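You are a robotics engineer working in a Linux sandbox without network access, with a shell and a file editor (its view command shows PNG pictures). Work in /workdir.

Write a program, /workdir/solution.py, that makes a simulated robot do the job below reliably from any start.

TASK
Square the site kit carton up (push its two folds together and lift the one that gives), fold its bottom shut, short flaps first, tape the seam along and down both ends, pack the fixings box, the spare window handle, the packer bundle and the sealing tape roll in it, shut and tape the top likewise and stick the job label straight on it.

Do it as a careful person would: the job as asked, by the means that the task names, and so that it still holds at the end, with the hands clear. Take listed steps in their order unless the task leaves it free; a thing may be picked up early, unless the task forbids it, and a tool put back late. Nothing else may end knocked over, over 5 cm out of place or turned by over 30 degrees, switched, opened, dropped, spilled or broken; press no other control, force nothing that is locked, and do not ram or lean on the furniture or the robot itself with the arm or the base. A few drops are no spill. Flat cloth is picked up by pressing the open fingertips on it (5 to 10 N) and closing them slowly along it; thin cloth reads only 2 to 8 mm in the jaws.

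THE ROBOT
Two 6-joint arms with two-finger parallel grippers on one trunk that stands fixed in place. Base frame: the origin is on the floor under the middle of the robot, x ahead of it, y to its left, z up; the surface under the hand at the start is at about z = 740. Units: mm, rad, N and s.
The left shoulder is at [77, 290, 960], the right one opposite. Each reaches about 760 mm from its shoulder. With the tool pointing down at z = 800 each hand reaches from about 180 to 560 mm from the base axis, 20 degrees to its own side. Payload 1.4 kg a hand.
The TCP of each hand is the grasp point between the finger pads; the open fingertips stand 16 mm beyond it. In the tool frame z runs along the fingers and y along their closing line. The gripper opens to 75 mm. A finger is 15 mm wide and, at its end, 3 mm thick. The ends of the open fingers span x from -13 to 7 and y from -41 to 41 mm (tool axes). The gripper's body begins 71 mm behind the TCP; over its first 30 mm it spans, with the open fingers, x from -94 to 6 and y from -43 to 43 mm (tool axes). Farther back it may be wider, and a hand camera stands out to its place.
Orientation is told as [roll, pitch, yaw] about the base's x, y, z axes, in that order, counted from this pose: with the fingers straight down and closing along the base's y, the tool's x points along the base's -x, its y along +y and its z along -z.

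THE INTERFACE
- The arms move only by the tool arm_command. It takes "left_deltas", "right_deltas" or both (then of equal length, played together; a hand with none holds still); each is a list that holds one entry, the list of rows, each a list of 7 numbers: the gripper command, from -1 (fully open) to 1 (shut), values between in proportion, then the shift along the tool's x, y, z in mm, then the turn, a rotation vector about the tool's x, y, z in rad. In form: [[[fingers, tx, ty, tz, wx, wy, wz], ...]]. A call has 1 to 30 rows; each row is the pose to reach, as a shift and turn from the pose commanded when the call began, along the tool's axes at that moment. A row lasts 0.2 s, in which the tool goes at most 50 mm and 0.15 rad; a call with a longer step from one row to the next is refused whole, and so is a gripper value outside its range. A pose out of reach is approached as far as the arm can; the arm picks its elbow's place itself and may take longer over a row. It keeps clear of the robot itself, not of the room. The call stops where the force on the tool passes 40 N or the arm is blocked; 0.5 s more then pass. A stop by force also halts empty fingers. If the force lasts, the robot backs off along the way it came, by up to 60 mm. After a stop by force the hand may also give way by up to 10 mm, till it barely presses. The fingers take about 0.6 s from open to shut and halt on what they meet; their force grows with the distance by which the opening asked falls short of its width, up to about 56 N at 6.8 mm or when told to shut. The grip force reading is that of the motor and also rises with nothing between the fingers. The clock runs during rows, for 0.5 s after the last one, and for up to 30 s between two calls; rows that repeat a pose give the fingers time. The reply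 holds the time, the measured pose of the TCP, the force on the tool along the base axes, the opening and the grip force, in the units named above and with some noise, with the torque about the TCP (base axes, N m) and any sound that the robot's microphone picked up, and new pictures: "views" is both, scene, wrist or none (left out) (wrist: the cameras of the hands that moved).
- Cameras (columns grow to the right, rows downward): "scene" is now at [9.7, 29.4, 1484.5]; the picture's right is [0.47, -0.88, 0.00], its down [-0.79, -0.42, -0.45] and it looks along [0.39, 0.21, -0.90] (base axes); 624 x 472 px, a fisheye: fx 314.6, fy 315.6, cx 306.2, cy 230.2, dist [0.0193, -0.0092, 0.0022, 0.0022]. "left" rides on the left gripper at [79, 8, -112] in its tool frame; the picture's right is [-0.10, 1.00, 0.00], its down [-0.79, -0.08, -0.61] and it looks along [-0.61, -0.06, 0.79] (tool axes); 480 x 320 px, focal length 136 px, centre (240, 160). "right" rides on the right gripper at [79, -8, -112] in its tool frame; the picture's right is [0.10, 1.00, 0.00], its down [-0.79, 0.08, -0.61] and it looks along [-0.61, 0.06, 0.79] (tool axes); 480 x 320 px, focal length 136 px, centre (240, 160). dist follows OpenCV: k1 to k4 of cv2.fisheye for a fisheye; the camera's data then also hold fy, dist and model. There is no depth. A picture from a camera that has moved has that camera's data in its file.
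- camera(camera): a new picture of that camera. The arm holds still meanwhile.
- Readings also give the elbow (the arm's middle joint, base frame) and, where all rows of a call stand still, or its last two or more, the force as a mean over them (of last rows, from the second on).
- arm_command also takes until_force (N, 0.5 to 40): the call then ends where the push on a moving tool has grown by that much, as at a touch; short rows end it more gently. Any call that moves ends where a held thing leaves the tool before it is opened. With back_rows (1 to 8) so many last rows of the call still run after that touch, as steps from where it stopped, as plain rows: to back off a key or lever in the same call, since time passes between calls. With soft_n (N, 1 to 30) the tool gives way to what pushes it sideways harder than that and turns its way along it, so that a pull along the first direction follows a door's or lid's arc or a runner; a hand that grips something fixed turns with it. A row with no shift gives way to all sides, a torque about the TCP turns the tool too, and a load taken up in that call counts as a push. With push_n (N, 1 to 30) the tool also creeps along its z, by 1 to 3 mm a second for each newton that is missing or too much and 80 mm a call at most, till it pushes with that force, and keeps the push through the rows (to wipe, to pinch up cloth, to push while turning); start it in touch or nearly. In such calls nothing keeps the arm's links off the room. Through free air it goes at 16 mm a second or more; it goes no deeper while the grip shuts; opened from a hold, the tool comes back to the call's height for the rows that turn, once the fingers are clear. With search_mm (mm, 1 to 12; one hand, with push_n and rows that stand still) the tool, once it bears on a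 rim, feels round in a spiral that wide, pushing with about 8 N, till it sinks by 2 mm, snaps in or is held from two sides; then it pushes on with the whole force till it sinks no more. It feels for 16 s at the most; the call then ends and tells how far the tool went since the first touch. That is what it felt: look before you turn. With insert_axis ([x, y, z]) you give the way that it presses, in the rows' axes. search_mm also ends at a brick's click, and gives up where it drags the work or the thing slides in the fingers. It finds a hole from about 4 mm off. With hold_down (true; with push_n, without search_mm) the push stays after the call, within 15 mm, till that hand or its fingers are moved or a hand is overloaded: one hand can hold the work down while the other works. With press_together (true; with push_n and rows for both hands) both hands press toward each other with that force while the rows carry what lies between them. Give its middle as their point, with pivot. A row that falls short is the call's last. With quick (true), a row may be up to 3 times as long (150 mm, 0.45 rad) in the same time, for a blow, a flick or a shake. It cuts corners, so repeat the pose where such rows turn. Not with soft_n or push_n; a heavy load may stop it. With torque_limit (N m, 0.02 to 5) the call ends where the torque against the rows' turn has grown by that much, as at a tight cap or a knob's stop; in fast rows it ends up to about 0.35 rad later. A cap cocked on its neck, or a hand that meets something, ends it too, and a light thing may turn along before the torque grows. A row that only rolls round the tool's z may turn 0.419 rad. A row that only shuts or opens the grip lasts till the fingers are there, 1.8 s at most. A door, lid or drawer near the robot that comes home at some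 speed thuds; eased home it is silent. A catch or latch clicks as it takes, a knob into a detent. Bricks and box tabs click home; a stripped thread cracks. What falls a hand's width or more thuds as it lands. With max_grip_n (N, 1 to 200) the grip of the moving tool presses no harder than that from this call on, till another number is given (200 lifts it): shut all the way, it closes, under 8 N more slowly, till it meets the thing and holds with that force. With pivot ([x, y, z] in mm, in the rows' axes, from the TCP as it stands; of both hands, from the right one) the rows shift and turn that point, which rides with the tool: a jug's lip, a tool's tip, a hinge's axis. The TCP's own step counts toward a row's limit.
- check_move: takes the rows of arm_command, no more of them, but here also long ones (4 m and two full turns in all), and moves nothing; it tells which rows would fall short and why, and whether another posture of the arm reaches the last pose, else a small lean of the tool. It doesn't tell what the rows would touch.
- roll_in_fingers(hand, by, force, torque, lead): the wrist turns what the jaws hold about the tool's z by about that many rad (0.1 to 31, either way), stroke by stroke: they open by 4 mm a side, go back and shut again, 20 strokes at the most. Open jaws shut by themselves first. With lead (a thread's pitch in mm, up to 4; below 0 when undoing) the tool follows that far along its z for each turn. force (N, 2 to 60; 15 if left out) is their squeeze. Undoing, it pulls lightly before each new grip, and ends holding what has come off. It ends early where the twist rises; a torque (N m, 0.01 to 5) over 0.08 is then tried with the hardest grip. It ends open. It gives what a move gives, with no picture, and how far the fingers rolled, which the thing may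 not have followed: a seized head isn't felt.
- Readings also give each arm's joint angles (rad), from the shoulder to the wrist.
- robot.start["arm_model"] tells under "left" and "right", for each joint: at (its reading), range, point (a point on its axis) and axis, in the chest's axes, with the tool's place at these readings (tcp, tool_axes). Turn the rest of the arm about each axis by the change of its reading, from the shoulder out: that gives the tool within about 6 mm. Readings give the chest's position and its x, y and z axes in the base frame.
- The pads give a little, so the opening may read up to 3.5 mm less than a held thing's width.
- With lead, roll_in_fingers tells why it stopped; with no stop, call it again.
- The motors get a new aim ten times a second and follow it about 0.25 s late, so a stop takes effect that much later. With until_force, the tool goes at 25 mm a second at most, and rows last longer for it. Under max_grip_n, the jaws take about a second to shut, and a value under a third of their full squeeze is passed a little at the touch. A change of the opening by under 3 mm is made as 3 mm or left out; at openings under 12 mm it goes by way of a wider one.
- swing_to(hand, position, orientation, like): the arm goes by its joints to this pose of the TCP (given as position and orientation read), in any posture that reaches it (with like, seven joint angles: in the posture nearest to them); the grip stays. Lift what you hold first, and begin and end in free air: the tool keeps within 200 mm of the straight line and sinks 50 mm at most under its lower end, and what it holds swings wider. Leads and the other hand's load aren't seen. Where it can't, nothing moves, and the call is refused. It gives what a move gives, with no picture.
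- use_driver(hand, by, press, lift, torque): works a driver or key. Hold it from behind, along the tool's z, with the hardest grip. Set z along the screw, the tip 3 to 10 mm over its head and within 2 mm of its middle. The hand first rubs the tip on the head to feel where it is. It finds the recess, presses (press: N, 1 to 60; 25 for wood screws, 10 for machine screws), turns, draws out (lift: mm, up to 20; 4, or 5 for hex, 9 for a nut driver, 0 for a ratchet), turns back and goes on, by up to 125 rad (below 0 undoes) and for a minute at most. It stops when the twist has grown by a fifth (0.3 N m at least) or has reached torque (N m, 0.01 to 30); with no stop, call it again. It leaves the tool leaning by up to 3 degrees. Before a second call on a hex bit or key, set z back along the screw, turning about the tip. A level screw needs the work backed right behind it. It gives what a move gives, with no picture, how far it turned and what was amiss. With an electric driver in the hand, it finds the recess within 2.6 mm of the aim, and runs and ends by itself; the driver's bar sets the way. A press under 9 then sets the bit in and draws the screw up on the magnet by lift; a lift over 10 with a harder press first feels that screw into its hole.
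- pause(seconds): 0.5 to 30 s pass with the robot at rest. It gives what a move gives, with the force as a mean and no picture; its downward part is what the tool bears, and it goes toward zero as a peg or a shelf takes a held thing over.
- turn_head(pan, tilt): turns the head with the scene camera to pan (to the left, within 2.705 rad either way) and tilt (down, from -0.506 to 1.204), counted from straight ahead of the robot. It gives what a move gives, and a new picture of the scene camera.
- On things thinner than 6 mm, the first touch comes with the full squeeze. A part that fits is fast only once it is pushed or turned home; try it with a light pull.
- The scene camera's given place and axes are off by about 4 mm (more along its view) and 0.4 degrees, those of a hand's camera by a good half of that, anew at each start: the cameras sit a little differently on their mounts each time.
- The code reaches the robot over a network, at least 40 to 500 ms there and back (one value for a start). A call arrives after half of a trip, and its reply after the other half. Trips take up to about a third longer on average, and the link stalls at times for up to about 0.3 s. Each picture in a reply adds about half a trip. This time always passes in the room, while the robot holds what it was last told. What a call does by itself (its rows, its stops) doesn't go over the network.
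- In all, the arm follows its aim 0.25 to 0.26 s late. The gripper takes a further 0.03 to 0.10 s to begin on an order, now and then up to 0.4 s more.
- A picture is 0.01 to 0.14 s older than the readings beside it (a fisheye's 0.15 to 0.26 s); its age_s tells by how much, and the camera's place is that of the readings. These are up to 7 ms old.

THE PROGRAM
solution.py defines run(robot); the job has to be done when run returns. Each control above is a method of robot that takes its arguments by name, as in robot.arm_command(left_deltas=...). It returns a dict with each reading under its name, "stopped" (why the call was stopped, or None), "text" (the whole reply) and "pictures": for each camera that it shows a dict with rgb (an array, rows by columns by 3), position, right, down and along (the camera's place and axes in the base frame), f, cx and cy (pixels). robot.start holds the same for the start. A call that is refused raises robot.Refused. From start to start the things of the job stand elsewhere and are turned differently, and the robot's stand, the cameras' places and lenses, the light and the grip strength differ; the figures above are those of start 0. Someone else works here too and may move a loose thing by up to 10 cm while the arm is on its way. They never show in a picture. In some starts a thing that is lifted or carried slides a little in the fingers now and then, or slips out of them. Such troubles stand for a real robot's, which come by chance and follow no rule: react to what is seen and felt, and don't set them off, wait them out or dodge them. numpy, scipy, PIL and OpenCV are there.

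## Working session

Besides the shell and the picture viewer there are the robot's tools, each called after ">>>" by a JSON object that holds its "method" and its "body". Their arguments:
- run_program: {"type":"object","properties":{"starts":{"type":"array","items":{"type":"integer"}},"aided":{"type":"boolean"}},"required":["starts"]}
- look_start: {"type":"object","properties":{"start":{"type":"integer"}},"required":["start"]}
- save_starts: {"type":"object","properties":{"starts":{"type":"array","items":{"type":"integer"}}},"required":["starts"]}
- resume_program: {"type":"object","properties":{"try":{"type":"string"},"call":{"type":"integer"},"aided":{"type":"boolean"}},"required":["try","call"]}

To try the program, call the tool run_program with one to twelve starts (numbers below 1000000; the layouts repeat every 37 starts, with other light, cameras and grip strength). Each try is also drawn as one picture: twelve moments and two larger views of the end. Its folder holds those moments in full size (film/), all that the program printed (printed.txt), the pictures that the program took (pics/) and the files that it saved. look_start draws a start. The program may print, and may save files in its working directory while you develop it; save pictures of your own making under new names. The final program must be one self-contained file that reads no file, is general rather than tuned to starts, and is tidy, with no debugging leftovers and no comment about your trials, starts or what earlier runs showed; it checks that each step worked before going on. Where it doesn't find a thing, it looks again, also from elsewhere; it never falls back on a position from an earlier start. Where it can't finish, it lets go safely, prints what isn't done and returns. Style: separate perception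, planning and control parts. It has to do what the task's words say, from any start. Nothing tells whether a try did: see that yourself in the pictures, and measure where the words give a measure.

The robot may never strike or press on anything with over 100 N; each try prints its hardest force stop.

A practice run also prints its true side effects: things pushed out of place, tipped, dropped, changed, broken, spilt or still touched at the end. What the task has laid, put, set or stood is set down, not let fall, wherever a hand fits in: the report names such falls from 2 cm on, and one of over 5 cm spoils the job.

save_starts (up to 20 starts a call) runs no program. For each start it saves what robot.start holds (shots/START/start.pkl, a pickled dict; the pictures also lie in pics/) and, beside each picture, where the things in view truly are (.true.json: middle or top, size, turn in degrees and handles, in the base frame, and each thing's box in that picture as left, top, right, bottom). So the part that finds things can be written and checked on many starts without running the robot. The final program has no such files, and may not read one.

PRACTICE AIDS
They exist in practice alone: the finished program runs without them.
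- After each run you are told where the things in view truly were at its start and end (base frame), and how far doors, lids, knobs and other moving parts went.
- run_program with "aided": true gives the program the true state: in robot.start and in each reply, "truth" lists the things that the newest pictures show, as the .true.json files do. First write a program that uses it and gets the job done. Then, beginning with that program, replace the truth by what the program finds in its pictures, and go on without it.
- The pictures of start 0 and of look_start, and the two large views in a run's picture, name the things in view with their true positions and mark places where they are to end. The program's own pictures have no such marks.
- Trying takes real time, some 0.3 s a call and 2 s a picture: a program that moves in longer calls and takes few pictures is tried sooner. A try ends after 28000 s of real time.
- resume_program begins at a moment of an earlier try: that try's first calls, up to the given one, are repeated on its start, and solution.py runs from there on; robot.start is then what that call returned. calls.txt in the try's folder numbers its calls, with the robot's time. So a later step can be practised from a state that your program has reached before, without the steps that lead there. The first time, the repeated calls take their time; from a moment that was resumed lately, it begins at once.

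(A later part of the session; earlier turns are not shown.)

>>> {"method": "run_program", "body": {"starts": [488,492,452,503,534,535,536,541,552,551,526,549]}}

```text
start 488: the program ran to its end; ended at 2636 s after 1192 calls; force stops 1, the hardest at 40 N; side effects: none; picture: runs/092_start488/film.png
truly, at the start (base frame, mm): fixings box middle [514.0, 23.0, 756.0], turned 47.0 degrees; site kit carton inside top [460.0, -277.0, 818.0], turned 26.0 degrees; spare window handle middle [380.0, 291.0, 749.0], turned -179.0 degrees; packer bundle middle [509.0, 171.0, 752.0], turned -42.0 degrees; sealing tape roll middle [374.0, 71.0, 750.0], turned -166.0 degrees; job label middle [657.0, 30.0, 815.0], turned -87.0 degrees; site kit carton left top flap middle [374.0, -180.0, 748.0], turned to 0.0 degrees (shut 90.0, open 0.0); site kit carton left wall middle [410.0, -255.0, 748.0], turned to 2.0 degrees (shut 90.0, open 0.0); site kit carton front top flap middle [404.0, -162.0, 742.0], turned to 0.0 degrees (shut 90.0, open 0.0); site kit carton left bottom flap middle [446.0, -329.0, 748.0], turned to 0.0 degrees (shut 90.0, open 0.0); site kit carton front bottom flap middle [480.0, -317.0, 742.0], turned to 0.0 degrees (shut 90.0, open 0.0); site kit carton back top flap middle [539.0, -96.0, 751.0], turned to 0.0 degrees (shut 90.0, open 0.0); site kit carton back wall middle [576.0, -173.0, 751.0], turned to 178.0 degrees (shut 90.0, open 0.0); site kit carton back bottom flap middle [614.0, -251.0, 751.0], turned to 0.0 degrees (shut 90.0, open 0.0); site kit carton right top flap middle [572.0, -84.0, 744.0], turned to -0.0 degrees (shut 90.0, open 0.0)
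truly, at the end (base frame, mm): site kit carton middle [437.0, -158.0, 790.0], turned 159.0 degrees; sealing tape roll middle [459.0, -106.0, 789.0], turned 173.0 degrees; job label middle [474.0, -58.0, 840.0], turned -110.0 degrees
truly, parts that move: site kit carton left top flap turns from 90 (shut) to 0 (open) degrees: 0 at the start, 0 to 144.2 on the way, 89.9 at the end; site kit carton left wall turns from 90 (shut) to 0 (open) degrees: 2 at the start, 2 to 135 on the way, 87.5 at the end; site kit carton front top flap turns from 90 (shut) to 0 (open) degrees: 0 at the start, -0.2 to 90.3 on the way, 90.1 at the end; site kit carton left bottom flap turns from 90 (shut) to 0 (open) degrees: 0 at the start, 0 to 150.3 on the way, 89.7 at the end; site kit carton front bottom flap turns from 90 (shut) to 0 (open) degrees: 0 at the start, -1 to 90.4 on the way, 90 at the end; site kit carton back top flap turns from 90 (shut) to 0 (open) degrees: 0 at the start, -0.3 to 90.3 on the way, 90.2 at the end; site kit carton back wall turns from 90 (shut) to 0 (open) degrees: 178 at the start, 45 to 178 on the way, 92.6 at the end; site kit carton back bottom flap turns from 90 (shut) to 0 (open) degrees: 0 at the start, -7.5 to 90.4 on the way, 90 at the end
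#198 TROUBLE stopped in row 5 (right hand): the force on the tool passed its limit at 40 N (the readings are from after the stop); the commanded pose is now the measured one
#326 TROUBLE the carton has been moved
#952 TROUBLE the tape does not lie along the seam and down the end
#1192 ended after 18 put the tape gun back

start 492: the program ran to its end; ended at 2289 s after 975 calls; force stops 0; side effects: none; picture: runs/092_start492/film.png
truly, at the start (base frame, mm): site kit carton middle [516.0, -266.0, 742.0], turned -66.0 degrees; fixings box middle [587.0, -21.0, 756.0], turned -55.0 degrees; site kit carton inside top [478.0, -283.0, 818.0], turned -66.0 degrees; spare window handle middle [540.0, 174.0, 749.0], turned 96.0 degrees; packer bundle middle [417.0, -29.0, 752.0], turned 63.0 degrees; sealing tape roll middle [417.0, 115.0, 750.0], turned -149.0 degrees; job label middle [729.0, 16.0, 815.0], turned -62.0 degrees; site kit carton left bottom flap middle [426.0, -268.0, 748.0], turned to 0.0 degrees (shut 90.0, open 0.0); site kit carton front bottom flap middle [437.0, -301.0, 742.0], turned to 0.0 degrees (shut 90.0, open 0.0); site kit carton left wall middle [501.0, -234.0, 748.0], turned to 2.0 degrees (shut 90.0, open 0.0); site kit carton back bottom flap middle [499.0, -438.0, 751.0], turned to 0.0 degrees (shut 90.0, open 0.0); site kit carton left top flap middle [576.0, -199.0, 748.0], turned to 0.0 degrees (shut 90.0, open 0.0); site kit carton front top flap middle [595.0, -230.0, 742.0], turned to 0.0 degrees (shut 90.0, open 0.0); site kit carton back wall middle [578.0, -402.0, 751.0], turned to 178.0 degrees (shut 90.0, open 0.0); site kit carton back top flap middle [657.0, -366.0, 751.0], turned to 0.0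 degrees (shut 90.0, open 0.0)
truly, at the end (base frame, mm): site kit carton middle [464.0, -193.0, 790.0], turned 154.0 degrees; sealing tape roll middle [495.0, -150.0, 789.0], turned 127.0 degrees; job label middle [514.0, -95.0, 841.0], turned -118.0 degrees
truly, parts that move: site kit carton left bottom flap turns from 90 (shut) to 0 (open) degrees: 0 at the start, 0 to 141.3 on the way, 89.7 at the end; site kit carton front bottom flap turns from 90 (shut) to 0 (open) degrees: 0 at the start, -0.7 to 90.3 on the way, 90.1 at the end; site kit carton left wall turns from 90 (shut) to 0 (open) degrees: 2 at the start, 2 to 135 on the way, 88.8 at the end; site kit carton back bottom flap turns from 90 (shut) to 0 (open) degrees: 0 at the start, -8.3 to 90.3 on the way, 90 at the end; site kit carton left top flap turns from 90 (shut) to 0 (open) degrees: 0 at the start, -11.1 to 141.4 on the way, 87 at the end; site kit carton front top flap turns from 90 (shut) to 0 (open) degrees: 0 at the start, -1.8 to 90.3 on the way, 90.1 at the end; site kit carton back wall turns from 90 (shut) to 0 (open) degrees: 178 at the start, 45 to 178 on the way, 90.5 at the end; site kit carton back top flap turns from 90 (shut) to 0 (open) degrees: 0 at the start, -0.3 to 89.3 on the way, 89.2 at the end
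#974 ended after 18 put the tape gun back

start 452: the program ran to its end; ended at 959 s after 389 calls; force stops 0; side effects: none; picture: runs/092_start452/film.png
truly, at the start (base frame, mm): site kit carton middle [397.0, -279.0, 742.0], turned -66.0 degrees; fixings box middle [409.0, -76.0, 756.0], turned -4.0 degrees; site kit carton inside top [359.0, -296.0, 818.0], turned -66.0 degrees; spare window handle middle [449.0, 60.0, 749.0], turned 95.0 degrees; packer bundle middle [594.0, 82.0, 752.0], turned -109.0 degrees; sealing tape roll middle [363.0, 79.0, 750.0], turned -78.0 degrees; job label middle [550.0, -71.0, 815.0], turned -103.0 degrees; site kit carton front bottom flap middle [318.0, -314.0, 742.0], turned to 0.0 degrees (shut 90.0, open 0.0); site kit carton left bottom flap middle [308.0, -280.0, 748.0], turned to 0.0 degrees (shut 90.0, open 0.0); site kit carton back bottom flap middle [379.0, -451.0, 751.0], turned to 0.0 degrees (shut 90.0, open 0.0); site kit carton left wall middle [383.0, -247.0, 748.0], turned to 2.0 degrees (shut 90.0, open 0.0); site kit carton back wall middle [458.0, -416.0, 751.0], turned to 178.0 degrees (shut 90.0, open 0.0); site kit carton left top flap middle [459.0, -214.0, 748.0], turned to 0.0 degrees (shut 90.0, open 0.0); site kit carton front top flap middle [477.0, -244.0, 742.0], turned to 0.0 degrees (shut 90.0, open 0.0); site kit carton back top flap middle [537.0, -382.0, 751.0], turned to 0.0 degrees (shut 90.0, open 0.0); label feeder middle [575.0, -76.0, 777.0], turned -103.0 degrees
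truly, at the end (base frame, mm): site kit carton middle [327.0, -245.0, 864.0], turned -18.0 degrees; fixings box middle [315.0, 284.0, 756.0], turned -2.0 degrees; site kit carton inside top [351.0, -172.0, 906.0], turned -18.0 degrees; spare window handle middle [337.0, 210.0, 749.0], turned -8.0 degrees; packer bundle middle [441.0, 304.0, 752.0], turned -180.0 degrees; sealing tape roll middle [455.0, 235.0, 750.0], turned -89.0 degrees; job label middle [550.0, -71.0, 815.0], turned -103.0 degrees; red tape gun middle [501.0, -683.0, 769.0], turned 33.0 degrees
truly, parts that move: site kit carton front bottom flap turns from 90 (shut) to 0 (open) degrees: 0 at the start, 0 to 86.3 on the way, 50.6 at the end; site kit carton left bottom flap turns from 90 (shut) to 0 (open) degrees: 0 at the start, 0 to 156.6 on the way, 95.2 at the end; site kit carton back bottom flap turns from 90 (shut) to 0 (open) degrees: 0 at the start, -8.7 to 90.4 on the way, 53.3 at the end; site kit carton left wall turns from 90 (shut) to 0 (open) degrees: 2 at the start, 2 to 134.1 on the way, 88.4 at the end; site kit carton back wall turns from 90 (shut) to 0 (open) degrees: 178 at the start, 45.9 to 178 on the way, 91.6 at the end; site kit carton left top flap turns from 90 (shut) to 0 (open) degrees: 0 at the start, 0 to 0 on the way, -0 at the end; site kit carton front top flap turns from 90 (shut) to 0 (open) degrees: 0 at the start, -0.4 to 5.4 on the way, 1.6 at the end; site kit carton back top flap turns from 90 (shut) to 0 (open) degrees: 0 at the start, -1.3 to 1.6 on the way, 0.2 at the end
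#219 TROUBLE the short flaps do not go down
#353 TROUBLE the fingers land on the tape gun
#365 TROUBLE the fingers land on the tape gun
#377 TROUBLE the fingers land on the tape gun
#389 TROUBLE the fingers land on the tape gun
#389 FAILED in 6 tape the bottom Trouble('the fingers land on the tape gun')
  File "solution.py", line 3134, in attempt

start 503: the program ran to its end; ended at 2370 s after 1019 calls; force stops 0; side effects: none; picture: runs/092_start503/film.png
truly, at the start (base frame, mm): site kit carton middle [444.0, -271.0, 742.0], turned -71.0 degrees; fixings box middle [371.0, -84.0, 756.0], turned 175.0 degrees; site kit carton inside top [404.0, -285.0, 818.0], turned -71.0 degrees; spare window handle middle [510.0, 2.0, 749.0], turned 169.0 degrees; packer bundle middle [537.0, 137.0, 752.0], turned 41.0 degrees; sealing tape roll middle [367.0, 29.0, 750.0], turned -143.0 degrees; job label middle [673.0, -56.0, 815.0], turned -81.0 degrees; site kit carton left bottom flap middle [354.0, -265.0, 748.0], turned to 0.0 degrees (shut 90.0, open 0.0); site kit carton front bottom flap middle [362.0, -300.0, 742.0], turned to 0.0 degrees (shut 90.0, open 0.0); site kit carton left wall middle [432.0, -238.0, 748.0], turned to 2.0 degrees (shut 90.0, open 0.0); site kit carton left top flap middle [510.0, -211.0, 748.0], turned to 0.0 degrees (shut 90.0, open 0.0); site kit carton front top flap middle [525.0, -243.0, 742.0], turned to 0.0 degrees (shut 90.0, open 0.0); site kit carton back bottom flap middle [411.0, -441.0, 751.0], turned to 0.0 degrees (shut 90.0, open 0.0); site kit carton back wall middle [493.0, -413.0, 751.0], turned to 178.0 degrees (shut 90.0, open 0.0); site kit carton back top flap middle [575.0, -385.0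, 751.0], turned to 0.0 degrees (shut 90.0, open 0.0)
truly, at the end (base frame, mm): site kit carton inside top [435.0, 13.0, 748.0], turned -179.0 degrees; sealing tape roll middle [440.0, -4.0, 789.0], turned -138.0 degrees; job label middle [437.0, 51.0, 841.0], turned -89.0 degrees
truly, parts that move: site kit carton left bottom flap turns from 90 (shut) to 0 (open) degrees: 0 at the start, 0 to 146 on the way, 89.7 at the end; site kit carton front bottom flap turns from 90 (shut) to 0 (open) degrees: 0 at the start, -1.5 to 90.3 on the way, 90 at the end; site kit carton left wall turns from 90 (shut) to 0 (open) degrees: 2 at the start, 2 to 135 on the way, 87.5 at the end; site kit carton left top flap turns from 90 (shut) to 0 (open) degrees: 0 at the start, -0.8 to 144.2 on the way, 87.5 at the end; site kit carton front top flap turns from 90 (shut) to 0 (open) degrees: 0 at the start, -0.6 to 90.3 on the way, 90 at the end; site kit carton back bottom flap turns from 90 (shut) to 0 (open) degrees: 0 at the start, -8.7 to 90 on the way, 90 at the end; site kit carton back wall turns from 90 (shut) to 0 (open) degrees: 178 at the start, 45 to 178 on the way, 90.4 at the end; site kit carton back top flap turns from 90 (shut) to 0 (open) degrees: 0 at the start, -0.3 to 90 on the way, 89.9 at the end
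#1019 ended after 18 put the tape gun back

start 534: the program ran to its end; ended at 2256 s after 934 calls; force stops 0; side effects: none; picture: runs/092_start534/film.png
truly, at the start (base frame, mm): site kit carton middle [446.0, -276.0, 742.0], turned -68.0 degrees; fixings box middle [353.0, -41.0, 756.0], turned 102.0 degrees; site kit carton inside top [407.0, -292.0, 818.0], turned -68.0 degrees; spare window handle middle [483.0, 122.0, 749.0], turned -103.0 degrees; packer bundle middle [363.0, 88.0, 752.0], turned -105.0 degrees; sealing tape roll middle [363.0, 216.0, 750.0], turned 28.0 degrees; job label middle [619.0, 101.0, 815.0], turned -106.0 degrees; site kit carton left bottom flap middle [356.0, -275.0, 748.0], turned to 0.0 degrees (shut 90.0, open 0.0); site kit carton front bottom flap middle [366.0, -309.0, 742.0], turned to 0.0 degrees (shut 90.0, open 0.0); site kit carton left wall middle [432.0, -244.0, 748.0], turned to 2.0 degrees (shut 90.0, open 0.0); site kit carton left top flap middle [509.0, -213.0, 748.0], turned to 0.0 degrees (shut 90.0, open 0.0); site kit carton front top flap middle [526.0, -244.0, 742.0], turned to 0.0 degrees (shut 90.0, open 0.0); site kit carton back bottom flap middle [422.0, -448.0, 751.0], turned to 0.0 degrees (shut 90.0, open 0.0); site kit carton back wall middle [502.0, -415.0, 751.0], turned to 178.0 degrees (shut 90.0, open 0.0); site kit carton back top flap middle [582.0, -383.0, 751.0], turned to 0.0 degrees (shut 90.0, open 0.0)
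truly, at the end (base frame, mm): site kit carton middle [409.0, -103.0, 790.0], turned 163.0 degrees; sealing tape roll middle [430.0, -46.0, 789.0], turned 10.0 degrees; job label middle [443.0, -2.0, 840.0], turned -109.0 degrees
truly, parts that move: site kit carton left bottom flap turns from 90 (shut) to 0 (open) degrees: 0 at the start, 0 to 144.6 on the way, 89.6 at the end; site kit carton front bottom flap turns from 90 (shut) to 0 (open) degrees: 0 at the start, -2.3 to 90.3 on the way, 89.7 at the end; site kit carton left wall turns from 90 (shut) to 0 (open) degrees: 2 at the start, 2 to 135 on the way, 87.6 at the end; site kit carton left top flap turns from 90 (shut) to 0 (open) degrees: 0 at the start, -1.3 to 144.2 on the way, 89.7 at the end; site kit carton front top flap turns from 90 (shut) to 0 (open) degrees: 0 at the start, -0.3 to 90.3 on the way, 90 at the end; site kit carton back bottom flap turns from 90 (shut) to 0 (open) degrees: 0 at the start, -8.3 to 90 on the way, 90 at the end; site kit carton back wall turns from 90 (shut) to 0 (open) degrees: 178 at the start, 45 to 178 on the way, 90.4 at the end; site kit carton back top flap turns from 90 (shut) to 0 (open) degrees: 0 at the start, -0.8 to 89.8 on the way, 89.8 at the end
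#492 TROUBLE the carton has been moved
#934 ended after 18 put the tape gun back

start 535: the program ran to its end; ended at 1605 s after 727 calls; force stops 0; side effects: site packers on the floor; picture: runs/092_start535/film.png
truly, at the start (base frame, mm): fixings box middle [417.0, 210.0, 756.0], turned -91.0 degrees; site kit carton inside top [488.0, -125.0, 818.0], turned -90.0 degrees; spare window handle middle [568.0, 222.0, 749.0], turned 34.0 degrees; packer bundle middle [736.0, 14.0, 752.0], turned 155.0 degrees; sealing tape roll middle [606.0, 68.0, 750.0], turned -92.0 degrees; job label middle [710.0, 130.0, 815.0], turned -90.0 degrees; site kit carton back bottom flap middle [444.0, -275.0, 751.0], turned to 0.0 degrees (shut 90.0, open 0.0); site kit carton front bottom flap middle [444.0, -125.0, 742.0], turned to 0.0 degrees (shut 90.0, open 0.0); site kit carton left bottom flap middle [448.0, -90.0, 748.0], turned to 0.0 degrees (shut 90.0, open 0.0); site kit carton back wall middle [530.0, -275.0, 751.0], turned to 178.0 degrees (shut 90.0, open 0.0); site kit carton left wall middle [530.0, -90.0, 748.0], turned to 2.0 degrees (shut 90.0, open 0.0); site kit carton back top flap middle [616.0, -275.0, 751.0], turned to 0.0 degrees (shut 90.0, open 0.0); site kit carton left top flap middle [612.0, -90.0, 748.0], turned to 0.0 degrees (shut 90.0, open 0.0)
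truly, at the end (base frame, mm): site kit carton middle [446.0, -173.0, 790.0], turned 160.0 degrees; fixings box middle [453.0, -129.0, 763.0], turned -22.0 degrees; site kit carton inside top [471.0, -100.0, 748.0], turned 160.0 degrees; spare window handle middle [453.0, -70.0, 756.0], turned -18.0 degrees; sealing tape roll middle [443.0, 313.0, 750.0], turned -101.0 degrees; job label middle [710.0, 130.0, 815.0], turned -90.0 degrees; red tape gun middle [419.0, -596.0, 769.0], turned 39.0 degrees
truly, parts that move: site kit carton back bottom flap turns from 90 (shut) to 0 (open) degrees: 0 at the start, -7 to 90.2 on the way, 90 at the end; site kit carton front bottom flap turns from 90 (shut) to 0 (open) degrees: 0 at the start, -1 to 90.3 on the way, 90 at the end; site kit carton left bottom flap turns from 90 (shut) to 0 (open) degrees: 0 at the start, 0 to 143.2 on the way, 89.7 at the end; site kit carton back wall turns from 90 (shut) to 0 (open) degrees: 178 at the start, 45 to 178 on the way, 92.6 at the end; site kit carton left wall turns from 90 (shut) to 0 (open) degrees: 2 at the start, 2 to 135 on the way, 87.4 at the end; site kit carton back top flap turns from 90 (shut) to 0 (open) degrees: 0 at the start, -0.5 to 2 on the way, -0.5 at the end; site kit carton left top flap turns from 90 (shut) to 0 (open) degrees: 0 at the start, -11.9 to 1.3 on the way, -0.7 at the end; site kit carton front top flap turns from 90 (shut) to 0 (open) degrees: 0 at the start, 0 to 3.8 on the way, 1.3 at the end
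#538 TROUBLE the carton has been moved
#631 TROUBLE stopped in row 3 (left hand): the held thing left the tool; the commanded pose is now the measured one
#685 TROUBLE the packer bundle is not seen
#699 TROUBLE the packer bundle is not seen
#713 TROUBLE the packer bundle is not seen
#727 TROUBLE the packer bundle is not seen
#727 FAILED in 10 pack the packer bundle Trouble('the packer bundle is not seen')
  File "solution.py", line 3134, in attempt

start 536: the program ran to its end; ended at 2232 s after 939 calls; force stops 0; side effects: none; picture: runs/092_start536/film.png
truly, at the start (base frame, mm): site kit carton middle [397.0, -164.0, 742.0], turned -91.0 degrees; fixings box middle [430.0, 22.0, 756.0], turned 169.0 degrees; site kit carton inside top [355.0, -163.0, 818.0], turned -91.0 degrees; spare window handle middle [491.0, 172.0, 749.0], turned -111.0 degrees; packer bundle middle [329.0, 70.0, 752.0], turned 81.0 degrees; sealing tape roll middle [330.0, 231.0, 750.0], turned 98.0 degrees; job label middle [627.0, 83.0, 815.0], turned -70.0 degrees; site kit carton left bottom flap middle [316.0, -127.0, 748.0], turned to 0.0 degrees (shut 90.0, open 0.0); site kit carton front bottom flap middle [311.0, -162.0, 742.0], turned to 0.0 degrees (shut 90.0, open 0.0); site kit carton left wall middle [398.0, -129.0, 748.0], turned to 2.0 degrees (shut 90.0, open 0.0); site kit carton back bottom flap middle [307.0, -312.0, 751.0], turned to 0.0 degrees (shut 90.0, open 0.0); site kit carton back wall middle [394.0, -314.0, 751.0], turned to 178.0 degrees (shut 90.0, open 0.0); site kit carton left top flap middle [481.0, -131.0, 748.0], turned to 0.0 degrees (shut 90.0, open 0.0); site kit carton front top flap middle [484.0, -166.0,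 742.0], turned to 0.0 degrees (shut 90.0, open 0.0); site kit carton back top flap middle [480.0, -316.0, 751.0], turned to 0.0 degrees (shut 90.0, open 0.0); label feeder middle [652.0, 92.0, 777.0], turned -70.0 degrees
truly, at the end (base frame, mm): site kit carton middle [418.0, -117.0, 790.0], turned 157.0 degrees; sealing tape roll middle [445.0, -67.0, 789.0], turned 84.0 degrees; job label middle [461.0, -15.0, 840.0], turned -116.0 degrees; red tape gun middle [472.0, -611.0, 769.0], turned -24.0 degrees
truly, parts that move: site kit carton left bottom flap turns from 90 (shut) to 0 (open) degrees: 0 at the start, 0 to 147.8 on the way, 89.7 at the end; site kit carton front bottom flap turns from 90 (shut) to 0 (open) degrees: 0 at the start, -1.4 to 90.3 on the way, 90 at the end; site kit carton left wall turns from 90 (shut) to 0 (open) degrees: 2 at the start, 2 to 135 on the way, 87.5 at the end; site kit carton back bottom flap turns from 90 (shut) to 0 (open) degrees: 0 at the start, -7.9 to 90 on the way, 89.9 at the end; site kit carton back wall turns from 90 (shut) to 0 (open) degrees: 178 at the start, 45 to 178 on the way, 90.5 at the end; site kit carton left top flap turns from 90 (shut) to 0 (open) degrees: 0 at the start, -1.7 to 144.2 on the way, 87.5 at the end; site kit carton front top flap turns from 90 (shut) to 0 (open) degrees: 0 at the start, -1.7 to 90.3 on the way, 90 at the end; site kit carton back top flap turns from 90 (shut) to 0 (open) degrees: 0 at the start, -0.5 to 89.9 on the way, 89.9 at the end
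#939 ended after 18 put the tape gun back

start 541: the program ran to its end; ended at 2460 s after 1089 calls; force stops 0; side effects: none; picture: runs/092_start541/film.png
truly, at the start (base frame, mm): site kit carton middle [427.0, -237.0, 742.0], turned -99.0 degrees; fixings box middle [346.0, 15.0, 756.0], turned -40.0 degrees; site kit carton inside top [385.0, -230.0, 818.0], turned -99.0 degrees; spare window handle middle [506.0, 10.0, 749.0], turned -98.0 degrees; packer bundle middle [319.0, 144.0, 752.0], turned 62.0 degrees; sealing tape roll middle [459.0, 134.0, 750.0], turned -19.0 degrees; job label middle [617.0, 25.0, 815.0], turned -98.0 degrees; site kit carton left bottom flap middle [350.0, -190.0, 748.0], turned to 0.0 degrees (shut 90.0, open 0.0); site kit carton front bottom flap middle [341.0, -224.0, 742.0], turned to 0.0 degrees (shut 90.0, open 0.0); site kit carton back bottom flap middle [318.0, -372.0, 751.0], turned to 0.0 degrees (shut 90.0, open 0.0); site kit carton left wall middle [432.0, -202.0, 748.0], turned to 2.0 degrees (shut 90.0, open 0.0); site kit carton back wall middle [404.0, -385.0, 751.0], turned to 178.0 degrees (shut 90.0, open 0.0); site kit carton left top flap middle [513.0, -215.0, 748.0], turned to 0.0 degrees (shut 90.0, open 0.0); site kit carton front top flap middle [512.0, -250.0, 742.0], turned to 0.0 degrees (shut 90.0, open 0.0); site kit carton back top flap middle [489.0, -398.0, 751.0], turned to 0.0 degrees (shut 90.0, open 0.0)
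truly, at the end (base frame, mm): sealing tape roll middle [435.0, -111.0, 789.0], turned -32.0 degrees; job label middle [423.0, -123.0, 840.0], turned -107.0 degrees
truly, parts that move: site kit carton left bottom flap turns from 90 (shut) to 0 (open) degrees: 0 at the start, 0 to 144.3 on the way, 89.7 at the end; site kit carton front bottom flap turns from 90 (shut) to 0 (open) degrees: 0 at the start, -2.4 to 90.3 on the way, 90 at the end; site kit carton back bottom flap turns from 90 (shut) to 0 (open) degrees: 0 at the start, -7.3 to 90.1 on the way, 90 at the end; site kit carton left wall turns from 90 (shut) to 0 (open) degrees: 2 at the start, 2 to 135 on the way, 88.1 at the end; site kit carton back wall turns from 90 (shut) to 0 (open) degrees: 178 at the start, 45 to 178 on the way, 91 at the end; site kit carton left top flap turns from 90 (shut) to 0 (open) degrees: 0 at the start, -1.5 to 144.2 on the way, 87.7 at the end; site kit carton front top flap turns from 90 (shut) to 0 (open) degrees: 0 at the start, -0.4 to 90.3 on the way, 90.1 at the end; site kit carton back top flap turns from 90 (shut) to 0 (open) degrees: 0 at the start, -0.4 to 90.1 on the way, 90 at the end
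#64 TROUBLE the window handle is not in the jaws
#201 TROUBLE the window handle has been moved
#649 TROUBLE the window handle has been moved
#1089 ended after 18 put the tape gun back

start 552: the program ran to its end; ended at 2349 s after 1015 calls; force stops 0; side effects: none; picture: runs/092_start552/film.png
truly, at the start (base frame, mm): fixings box middle [433.0, -46.0, 756.0], turned -6.0 degrees; site kit carton inside top [470.0, -203.0, 818.0], turned -99.0 degrees; spare window handle middle [487.0, 315.0, 749.0], turned 150.0 degrees; packer bundle middle [481.0, 87.0, 752.0], turned -35.0 degrees; sealing tape roll middle [597.0, 198.0, 750.0], turned -67.0 degrees; job label middle [614.0, 51.0, 815.0], turned -117.0 degrees; site kit carton front bottom flap middle [427.0, -196.0, 742.0], turned to 0.0 degrees (shut 90.0, open 0.0); site kit carton left bottom flap middle [436.0, -162.0, 748.0], turned to 0.0 degrees (shut 90.0, open 0.0); site kit carton back bottom flap middle [403.0, -344.0, 751.0], turned to 0.0 degrees (shut 90.0, open 0.0); site kit carton left wall middle [517.0, -175.0, 748.0], turned to 2.0 degrees (shut 90.0, open 0.0); site kit carton back wall middle [489.0, -357.0, 751.0], turned to 178.0 degrees (shut 90.0, open 0.0); site kit carton left top flap middle [599.0, -187.0, 748.0], turned to 0.0 degrees (shut 90.0, open 0.0); site kit carton back top flap middle [574.0, -371.0, 751.0], turned to 0.0 degrees (shut 90.0, open 0.0); label feeder middle [637.0, 39.0, 777.0], turned -117.0 degrees
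truly, at the end (base frame, mm): sealing tape roll middle [442.0, -90.0, 789.0], turned 22.0 degrees; job label middle [431.0, -104.0, 841.0], turned -107.0 degrees
truly, parts that move: site kit carton front bottom flap turns from 90 (shut) to 0 (open) degrees: 0 at the start, -2.4 to 90.3 on the way, 90 at the end; site kit carton left bottom flap turns from 90 (shut) to 0 (open) degrees: 0 at the start, 0 to 144.6 on the way, 89.7 at the end; site kit carton back bottom flap turns from 90 (shut) to 0 (open) degrees: 0 at the start, -8.4 to 90.2 on the way, 90 at the end; site kit carton left wall turns from 90 (shut) to 0 (open) degrees: 2 at the start, 2 to 135 on the way, 87.9 at the end; site kit carton back wall turns from 90 (shut) to 0 (open) degrees: 178 at the start, 45 to 178 on the way, 92.1 at the end; site kit carton left top flap turns from 90 (shut) to 0 (open) degrees: 0 at the start, -0.7 to 144.1 on the way, 88.5 at the end; site kit carton back top flap turns from 90 (shut) to 0 (open) degrees: 0 at the start, 0 to 90 on the way, 89.9 at the end; site kit carton front top flap turns from 90 (shut) to 0 (open) degrees: 0 at the start, 0 to 90.3 on the way, 90.1 at the end
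#1015 ended after 18 put the tape gun back

start 551: the program ran to its end; ended at 2151 s after 970 calls; force stops 0; side effects: none; picture: runs/092_start551/film.png
truly, at the start (base frame, mm): fixings box middle [427.0, -51.0, 756.0], turned 178.0 degrees; site kit carton inside top [523.0, -228.0, 818.0], turned -125.0 degrees; spare window handle middle [541.0, 84.0, 749.0], turned 176.0 degrees; packer bundle middle [570.0, 174.0, 752.0], turned -31.0 degrees; sealing tape roll middle [413.0, 70.0, 750.0], turned 38.0 degrees; job label middle [686.0, 85.0, 815.0], turned -93.0 degrees; site kit carton back bottom flap middle [402.0, -326.0, 751.0], turned to 0.0 degrees (shut 90.0, open 0.0); site kit carton front bottom flap middle [487.0, -203.0, 742.0], turned to 0.0 degrees (shut 90.0, open 0.0); site kit carton right bottom flap middle [385.0, -357.0, 744.0], turned to -0.0 degrees (shut 90.0, open 0.0); site kit carton left bottom flap middle [510.0, -176.0, 748.0], turned to 0.0 degrees (shut 90.0, open 0.0); site kit carton back wall middle [473.0, -375.0, 751.0], turned to 178.0 degrees (shut 90.0, open 0.0); site kit carton left wall middle [578.0, -223.0, 748.0], turned to 2.0 degrees (shut 90.0, open 0.0); site kit carton back top flap middle [544.0, -424.0, 751.0], turned to 0.0 degrees (shut 90.0, open 0.0); site kit carton left top flap middle [646.0, -270.0, 748.0], turned to 0.0 degrees (shut 90.0, open 0.0)
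truly, at the end (base frame, mm): site kit carton middle [423.0, -122.0, 790.0], turned 160.0 degrees; sealing tape roll middle [450.0, -70.0, 789.0], turned 20.0 degrees; job label middle [436.0, -86.0, 840.0], turned -110.0 degrees
truly, parts that move: site kit carton back bottom flap turns from 90 (shut) to 0 (open) degrees: 0 at the start, -8.1 to 88.9 on the way, 88.9 at the end; site kit carton front bottom flap turns from 90 (shut) to 0 (open) degrees: 0 at the start, -2.4 to 90.3 on the way, 89.9 at the end; site kit carton right bottom flap turns from 90 (shut) to 0 (open) degrees: -0 at the start, -0 to 153.5 on the way, 93.1 at the end; site kit carton left bottom flap turns from 90 (shut) to 0 (open) degrees: 0 at the start, 0 to 144.5 on the way, 89.7 at the end; site kit carton back wall turns from 90 (shut) to 0 (open) degrees: 178 at the start, 45 to 178 on the way, 90.5 at the end; site kit carton left wall turns from 90 (shut) to 0 (open) degrees: 2 at the start, 2 to 135 on the way, 87.6 at the end; site kit carton back top flap turns from 90 (shut) to 0 (open) degrees: 0 at the start, -0.5 to 90.2 on the way, 90.1 at the end; site kit carton left top flap turns from 90 (shut) to 0 (open) degrees: 0 at the start, -0.6 to 144.3 on the way, 87.5 at the end
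#970 ended after 18 put the tape gun back

start 526: the program ran to its end; ended at 2542 s after 1128 calls; force stops 0; side effects: none; picture: runs/092_start526/film.png
truly, at the start (base frame, mm): site kit carton middle [397.0, -279.0, 742.0], turned -66.0 degrees; fixings box middle [409.0, -76.0, 756.0], turned -4.0 degrees; site kit carton inside top [359.0, -296.0, 818.0], turned -66.0 degrees; spare window handle middle [449.0, 60.0, 749.0], turned 95.0 degrees; packer bundle middle [594.0, 82.0, 752.0], turned -109.0 degrees; sealing tape roll middle [363.0, 79.0, 750.0], turned -78.0 degrees; job label middle [550.0, -71.0, 815.0], turned -103.0 degrees; site kit carton left bottom flap middle [308.0, -280.0, 748.0], turned to 0.0 degrees (shut 90.0, open 0.0); site kit carton left wall middle [383.0, -247.0, 748.0], turned to 2.0 degrees (shut 90.0, open 0.0); site kit carton front bottom flap middle [318.0, -314.0, 742.0], turned to 0.0 degrees (shut 90.0, open 0.0); site kit carton left top flap middle [459.0, -214.0, 748.0], turned to 0.0 degrees (shut 90.0, open 0.0); site kit carton front top flap middle [477.0, -244.0, 742.0], turned to 0.0 degrees (shut 90.0, open 0.0); site kit carton back bottom flap middle [379.0, -451.0, 751.0], turned to 0.0 degrees (shut 90.0, open 0.0); site kit carton back wall middle [458.0, -416.0, 751.0], turned to 178.0 degrees (shut 90.0, open 0.0); site kit carton back top flap middle [537.0, -382.0, 751.0], turned to 0.0 degrees (shut 90.0, open 0.0); label feeder middle [575.0, -76.0, 777.0], turned -103.0 degrees
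truly, at the end (base frame, mm): site kit carton middle [395.0, 43.0, 790.0], turned 161.0 degrees; site kit carton inside top [420.0, 115.0, 748.0], turned 161.0 degrees; sealing tape roll middle [417.0, 94.0, 789.0], turned -92.0 degrees; job label middle [431.0, 141.0, 840.0], turned -108.0 degrees; red tape gun middle [505.0, -565.0, 767.0], turned 152.0 degrees
truly, parts that move: site kit carton left bottom flap turns from 90 (shut) to 0 (open) degrees: 0 at the start, 0 to 146.3 on the way, 89.7 at the end; site kit carton left wall turns from 90 (shut) to 0 (open) degrees: 2 at the start, 2 to 135 on the way, 88 at the end; site kit carton front bottom flap turns from 90 (shut) to 0 (open) degrees: 0 at the start, -0.3 to 90.3 on the way, 90 at the end; site kit carton left top flap turns from 90 (shut) to 0 (open) degrees: 0 at the start, 0 to 144.2 on the way, 89.8 at the end; site kit carton front top flap turns from 90 (shut) to 0 (open) degrees: 0 at the start, -1.3 to 90.3 on the way, 90.1 at the end; site kit carton back bottom flap turns from 90 (shut) to 0 (open) degrees: 0 at the start, -10.8 to 90.3 on the way, 90 at the end; site kit carton back wall turns from 90 (shut) to 0 (open) degrees: 178 at the start, 45 to 178 on the way, 90.5 at the end; site kit carton back top flap turns from 90 (shut) to 0 (open) degrees: 0 at the start, -1.4 to 90.1 on the way, 90.1 at the end
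#44 TROUBLE stopped in row 5 (left hand): the held thing left the tool; the commanded pose is now the measured one
#369 TROUBLE stopped in row 6 (right hand): the held thing left the tool; the commanded pose is now the measured one
#853 TROUBLE the right hand feels nothing where it should
#1004 TROUBLE stopped in row 30 (right hand): the held thing left the tool; the commanded pose is now the measured one
#1107 TROUBLE the tape gun is not seen
#1114 TROUBLE the tape gun is not seen
#1121 TROUBLE the tape gun is not seen
#1128 TROUBLE the tape gun is not seen
#1128 FAILED in 18 put the tape gun back Trouble('the tape gun is not seen')
  File "solution.py", line 3134, in attempt

start 549: the program ran to its end; ended at 2065 s after 914 calls; force stops 0; side effects: site gun is still touched; picture: runs/092_start549/film.png
truly, at the start (base frame, mm): site kit carton middle [383.0, -270.0, 742.0], turned 7.0 degrees; fixings box middle [289.0, 47.0, 756.0], turned -141.0 degrees; site kit carton inside top [387.0, -312.0, 818.0], turned 7.0 degrees; spare window handle middle [406.0, 17.0, 749.0], turned -105.0 degrees; packer bundle middle [365.0, 251.0, 752.0], turned -37.0 degrees; sealing tape roll middle [484.0, 147.0, 750.0], turned -176.0 degrees; job label middle [545.0, 13.0, 815.0], turned -91.0 degrees; site kit carton left wall middle [348.0, -274.0, 748.0], turned to 2.0 degrees (shut 90.0, open 0.0); site kit carton left top flap middle [338.0, -192.0, 748.0], turned to 0.0 degrees (shut 90.0, open 0.0); site kit carton front top flap middle [373.0, -184.0, 742.0], turned to 0.0 degrees (shut 90.0, open 0.0); site kit carton left bottom flap middle [357.0, -356.0, 748.0], turned to 0.0 degrees (shut 90.0, open 0.0); site kit carton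 front bottom flap middle [392.0, -356.0, 742.0], turned to 0.0 degrees (shut 90.0, open 0.0); site kit carton back wall middle [531.0, -253.0, 751.0], turned to 178.0 degrees (shut 90.0, open 0.0); site kit carton back top flap middle [522.0, -167.0, 751.0], turned to 0.0 degrees (shut 90.0, open 0.0); site kit carton back bottom flap middle [541.0, -339.0, 751.0], turned to 0.0 degrees (shut 90.0, open 0.0); site kit carton right top flap middle [557.0, -167.0, 744.0], turned to -0.0 degrees (shut 90.0, open 0.0)
truly, at the end (base frame, mm): sealing tape roll middle [423.0, -135.0, 789.0], turned 164.0 degrees; job label middle [545.0, 13.0, 815.0], turned -91.0 degrees; red tape gun middle [230.0, -194.0, 1460.0], turned 44.0 degrees
truly, parts that move: site kit carton left wall turns from 90 (shut) to 0 (open) degrees: 2 at the start, 2 to 135 on the way, 88 at the end; site kit carton left top flap turns from 90 (shut) to 0 (open) degrees: 0 at the start, 0 to 144.2 on the way, 89.8 at the end; site kit carton front top flap turns from 90 (shut) to 0 (open) degrees: 0 at the start, 0 to 90.3 on the way, 90.1 at the end; site kit carton left bottom flap turns from 90 (shut) to 0 (open) degrees: 0 at the start, 0 to 144 on the way, 89.7 at the end; site kit carton front bottom flap turns from 90 (shut) to 0 (open) degrees: 0 at the start, 0 to 90.3 on the way, 90 at the end; site kit carton back wall turns from 90 (shut) to 0 (open) degrees: 178 at the start, 45 to 178 on the way, 90.6 at the end; site kit carton back top flap turns from 90 (shut) to 0 (open) degrees: 0 at the start, -0.4 to 90.1 on the way, 90.1 at the end; site kit carton back bottom flap turns from 90 (shut) to 0 (open) degrees: 0 at the start, -9.6 to 90.1 on the way, 90 at the end
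#911 TROUBLE the right hand falls short (the arm can't take that pose from this posture)
#912 TROUBLE the right hand falls short (the arm can't take that pose from this posture)
#913 TROUBLE the right hand falls short (the arm can't take that pose from this posture)
#914 TROUBLE the right hand falls short (the arm can't take that pose from this posture)
#914 FAILED in 14 tape the top Trouble("the right hand falls short (the arm can't take that pose from this posture)")
  File "solution.py", line 3134, in attempt
```

```bash
cd /workdir; cat prog/60_control.py; grep -v find runs/092_start549/notes.txt | awk -F'[# ]' '$2>=900' | cut -c1-260 | head -30
```

```text
# --------------------------------------------------------------------------------------
# Control
# --------------------------------------------------------------------------------------

Load = namedtuple("Load", "weight centre balls")  # what a hand carries, in its tool's axes
NOTHING = Load(0.0, np.zeros(3), np.zeros((0, 4)))
Shortfall = namedtuple("Shortfall", "row why mm rad")


def expect(holds, complaint):
    if not holds:
        raise Trouble(complaint)


def paced(start, goal, step, turn):
    """Rows that take the hands from some poses to others, in steps and turns no longer than these."""
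    count = math.ceil(max(max(np.linalg.norm(goal[hand].p - start[hand].p) / step,
                              np.linalg.norm(turn_between(start[hand].R, goal[hand].R)) / turn, 1)
                          for hand in goal))
    return [{hand: blend(start[hand], goal[hand], n / count) for hand in goal} for n in range(1, count + 1)]


def shortfalls(reply):
    found = {hand: re.search(r"row (\d+): ([^;]*); short by ([\d.]+) mm and ([\d.]+) rad", str(reply[key]))
             for hand in SIDE for key in reply if f"{hand} hand out of reach" in key}
    return {hand: Shortfall(int(match[1]), match[2], float(match[3]), float(match[4]))
            for hand, match in found.items() if match}


def stopped_at(start, goal, short):
    """Where a hand is left on its way from one row to the next."""
    whole = np.linalg.norm(goal.p - start.p) + 200 * np.linalg.norm(turn_between(start.R, goal.R))
    return blend(goal, start, min(1.0, (short.mm + 200 * short.rad) / max(whole, 1.0)))


class Arms:
    """Moves the hands to true poses, making up for their errors and for their softness."""

    def __init__(self, robot):
        self.robot = robot
        self.reply = robot.start
        self.calibration = {hand: Calibration.of(np.zeros(15)) for hand in SIDE}
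        self.told = {hand: self.read(hand) for hand in SIDE}
        self.asked = {hand: min(self.opening(hand), WIDE_OPEN) for hand in SIDE}
        self.load = dict.fromkeys(SIDE, NOTHING)
        self.trim = {hand: np.zeros(3) for hand in SIDE}
        self.unsure = set(SIDE)  # hands whose commanded pose is not known exactly
        self.heard = ""

    def read(self, hand):
        turn = Rotation.from_euler("xyz", self.reply[hand + "_orientation"]).as_matrix()
        return Pose(np.array(self.reply[hand + "_position"], float), turn @ TOOL_DOWN)

    def opening(self, hand):
        return float(self.reply[hand + "_opening"])

    def squeeze(self, hand):
        return float(self.reply[hand + "_gripper_force"])

    def joints(self, hand):
        return inverse(hand, self.read(hand))

    def pose(self, hand):
        return self.calibration[hand].tool(hand, self.joints(hand))

    def tip(self, hand):
        return point(self.pose(hand), *FINGERTIP)

    def on_tool(self, hand):
        return np.vstack([self.load[hand].balls, hand_balls(max(self.opening(hand), 0.0))])

    def balls(self, hand):
        return arm_balls(hand, inverse(hand, self.pose(hand)), self.on_tool(hand))

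    def sag(self, hand, pose):
        weight, centre, _ = self.load[hand]
        return give(hand, inverse(hand, pose), point(pose, *centre)) @ (weight * UP)

    def felt(self, hand, at):
        """The force that the tool puts on something at a point, from how its joints give way."""
        pose = self.pose(hand)
        bent = inverse(hand, self.told[hand]) - self.joints(hand) - self.sag(hand, pose)
        return np.linalg.lstsq(give(hand, inverse(hand, pose), at) / FRICTION[:, None],
                               bent / FRICTION, rcond=None)[0]

    def order(self, hand, aim):
        """The pose to command for an aim. If it lay too far off, the arm would count as blocked."""
        q = self.calibration[hand].readings(hand, Pose(aim.pose.p + self.trim[hand], aim.pose.R))
        bend = give(hand, inverse(hand, aim.pose), aim.point) @ aim.force
        lag = np.linalg.norm(forward(hand, q + bend).p - forward(hand, q).p)
        bend *= min(1.0, (45 + 4.2 * np.linalg.norm(aim.force)) / max(lag, 1.0))
        return forward(hand, within_limits(q + self.sag(hand, aim.pose) + bend))

    def row(self, hand, pose):
        p, R = self.told[hand]
        return [1 - 2 * self.asked[hand] / WIDE_OPEN, *(R.T @ (pose.p - p)).tolist(),
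                *turn_between(R, pose.R).tolist()]

    def play(self, rows, **options):
        """A row that falls short ends its call. If that is by little, the rest are played on."""
        while rows:
            rows = [dict(self.told), *(row for last, goal in zip([self.told, *rows], rows)
                                       for row in paced(last, goal, 48.0, 0.145))]
            self.reply = self.robot.arm_command(**options, **{
                hand + "_deltas": [[self.row(hand, row[hand]) for row in rows[1:31]]] for hand in rows[1]})
            self.heard += " " + str(self.reply.get("heard") or "")
            if self.reply["stopped"]:
                self.told, self.unsure = {hand: self.read(hand) for hand in SIDE}, set(SIDE)
                raise Trouble(self.reply["stopped"])
            shorts = shortfalls(self.reply)
            last = min((short.row for short in shorts.values()), default=len(rows[1:31]))
            self.told.update(rows[last])
            for hand, short in shorts.items():
                note('short',hand,short)
                self.told[hand] = stopped_at(rows[last - 1][hand], rows[last][hand], short)
                self.unsure.add(hand)
            for hand, short in shorts.items():
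                expect(short.mm < 20 and short.rad < 0.1, f"the {hand} hand falls short ({short.why})")
            rows = rows[last + 1:]

    def move(self, step=20.0, turn=0.1, stay=0, **paths):
        """Takes each hand through its list of aims, in straight lines and in step with the other."""
        last, rows = self.told, []
        for k in range(max(len(path) for path in paths.values())):
            goal = {hand: self.order(hand, path[min(k, len(path) - 1)]) for hand, path in paths.items()}
            rows += [{hand: reachable(hand, pose) for hand, pose in row.items()}
                     for row in paced(last, goal, step, turn)]
            last = goal
        self.play(rows + rows[-1:] * stay)

    def reached(self, hand, aim):
        """Where the point of the tool is that the aim is about."""
        return point(self.pose(hand), *aim.pose.R.T @ (aim.point - aim.pose.p))

    def settle(self, hand, aim, tries=4, tolerance=1.5, against=None, step=6.0):
        """Goes to an aim and trims out what friction leaves, but not along the way it pushes."""
        against = unit(aim.force) if aim.force.any() else against
        for _ in range(tries):
            self.move(step, 0.05, 1, **{hand: [aim]})
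            miss = aim.point - self.reached(hand, aim)
            if against is not None:
                miss -= (miss @ against) * against
            if np.linalg.norm(miss) < tolerance:
                break
            self.trim[hand] = np.clip(self.trim[hand] + np.clip(0.6 * miss, -6, 6), -25, 25)
        return self.reached(hand, aim)

    def feel(self, hand, aim, way, far, step=4.0):
        """Steps from an aim along a way until the tool, once under way, no longer follows.
        Gives where that is."""
        last, gains = self.reached(hand, aim), []
        for distance in np.arange(8, far + 20, step):
            here = self.settle(hand, aim.shifted(distance * way), 1, 0.0, way)
            gains.append((here - last) @ way / step)
            if max(gains[-2:]) < 0.3 and max(gains) > 0.6:
                return here
            last = here
        raise Trouble(f"the {hand} hand feels nothing where it should")

    def wait(self, seconds):
        self.reply = self.robot.pause(seconds=seconds)

    def relax(self):
        """Stops pushing, unless a stop has seen to that."""
        self.trim = {hand: np.zeros(3) for hand in SIDE}
        if not self.reply["stopped"]:
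            self.move(8.0, **{hand: [Aim(self.pose(hand))] for hand in SIDE})

    def back_off(self, hand):
        """Draws a hand back along its fingers and a little up, as far as it can go."""
        p, R = self.pose(hand)
        with contextlib.suppress(Trouble):
            self.move(8.0, **{hand: [Aim(Pose(p + up * UP - back * R[:, 2], R)) for up, back in ((15, 5), (20, 45))]})

    def fingers(self, force=200.0, **openings):
        if any(abs(self.asked[hand] - opening) > 1 for hand, opening in openings.items()):
            self.asked.update(openings)
            self.play([{hand: self.told[hand] for hand in openings}] * 7, max_grip_n=force)

    def travel(self, hand, goal, boxes):
        """Goes by the joints to a pose, keeping clear of the boxes, of the other arm, and of
        postures in which its load would weigh the hand down too far."""
        def room(q):
            gap = clearance(hand, q, on_tool, boxes, other_arm)
            return min(gap, 80 - droop(hand, q, weight, centre)) if weight else gap

        on_tool, other_arm, (weight, centre, _) = self.on_tool(hand), self.balls(OTHER[hand]), self.load[hand]
        self.trim[hand] = np.zeros(3)
        if hand in self.unsure:
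            with contextlib.suppress(self.robot.Refused):
                self.swing(hand, self.pose(hand))
        here = within_limits(inverse(hand, self.pose(hand)))
        ways = (route(hand, here, within_limits(inverse(hand, goal)), room, margin) for margin in (30.0, 18.0, 10.0))
        way = next(filter(None, ways), None)
        expect(way, f"the {hand} hand finds no free way")
        path = []
        for q in way:
            count = int(np.abs(q - here).max() / 0.11) + 2
            shares = [*np.linspace(0, 1, count + 1)[1:-1], 1 - 0.4 / count, 1]
            path += [Aim(forward(hand, here + (q - here) * share)) for share in shares]
            here = q
        self.move(25.0 if weight else 45.0, 0.14, 1, **{hand: path})

    def swing(self, hand, goal):
        """Lets the robot find the way, which also makes the commanded pose known exactly."""
        pose = self.order(hand, Aim(goal))
        self.reply = self.robot.swing_to(
            hand=hand, position=pose.p.tolist(), like=np.insert(inverse(hand, pose), 2, 0.0).tolist(),
            orientation=Rotation.from_matrix(pose.R @ TOOL_DOWN).as_euler("xyz").tolist())
        self.told[hand] = pose
        self.unsure.discard(hand)

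    def at_rest(self, hand):
        return np.linalg.norm(self.pose(hand).p - resting(hand).p) < 40

    def rest(self, boxes, hands=tuple(SIDE)):
        for hand in hands:
            if not self.at_rest(hand):
                self.travel(hand, resting(hand), boxes)


class Eyes:
    """Takes pictures, with the cameras' places set right."""

    AHEAD = -0.12

    def __init__(self, robot, arms):
        self.robot, self.arms = robot, arms
        self.tints, self.pan, self.head_error, self.bench = {}, None, BASE, None

    def take(self, name):
        data = self.robot.camera(camera=name)["pictures"][name]
        camera = Camera.of(data)
        balls = np.vstack([self.arms.balls(hand) for hand in SIDE])
        given = camera.pose
        if name in SIDE:
            camera.pose = compose(compose(self.arms.pose(name), seen_from(self.arms.read(name), given)),
                                  self.arms.calibration[name].mount)
        away = np.linalg.norm(balls[:, :3] - camera.pose.p, axis=1) > balls[:, 3] + 60
        picture = Picture(data["rgb"], camera, balls[away], self.tints.get(name), self.bench)
        self.tints[name] = picture.tint
        return picture, given

    def wrist(self, hand):
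        return self.take(hand)[0]

    def sighting(self, hand):
        picture, given = self.take(hand)
        return picture, self.arms.joints(hand), seen_from(self.arms.read(hand), given)

    def head(self, pan=AHEAD):
        if pan != self.pan:
            self.robot.turn_head(pan=pan, tilt=1.05)
            self.pan = pan
        picture, given = self.take("scene")
        picture.camera = picture.camera.at(compose(given, self.head_error))
        return picture

    def find_bench(self):
        """Finds the bench, and by it the head camera's error."""
        self.head_error, self.bench = BASE, None
        for pan in (self.AHEAD, -0.5, 0.3):
            picture = self.head(pan)
            given = picture.camera.pose
            bench, fit = fit_bench(picture)
            if fits(fit):
                self.head_error, self.bench = seen_from(given, picture.camera.pose), bench
                return bench
        raise Trouble("the bench is not seen")


#900 tape [-125.5    0.   -60.    48. ] [2. 0. 0.] miss [ 2.1  0.6 -2.8] F [ 4.2  1.7 -3.8] 
#901 tape [-125.5    0.   -60.    48. ] [0. 0. 0.] miss [ 0.6  0.5 -2.7] F [ 3.3  2.7 -5.2] 
#902 tape [-155.5    0.   -50.    50. ] [0. 0. 0.] miss [ 1.3 -8.1 -8.8] F [-2.4 -4.3  2.3] 
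#903 tape [-155.5  -70.   -50.    50. ] [0. 0. 0.] miss [-3.2 -1.1 -0.4] F [ 0.2 -1.2 -1.5] 
#904 follow {'left': [-1.0, 2.0, -12.0]}
#911 short right Shortfall(row=14, why="the arm can't take that pose from this posture", mm=19.0, rad=0.122)
#911 TROUBLE the right hand falls short (the arm can't take that pose from this posture)
#912 short right Shortfall(row=1, why="the arm can't take that pose from this posture", mm=21.0, rad=0.14)
#912 TROUBLE the right hand falls short (the arm can't take that pose from this posture)
#913 short right Shortfall(row=1, why="the arm can't take that pose from this posture", mm=22.0, rad=0.14)
#913 TROUBLE the right hand falls short (the arm can't take that pose from this posture)
#914 short right Shortfall(row=1, why="the arm can't take that pose from this posture", mm=21.0, rad=0.14)
#914 TROUBLE the right hand falls short (the arm can't take that pose from this posture)
#914 FAILED in 14 tape the top Trouble("the right hand falls short (the arm can't take that pose from this posture)")
#914 Traceback (most recent call last):
<run_path>.Trouble: the right hand falls short (the arm can't take that pose from this posture)
```

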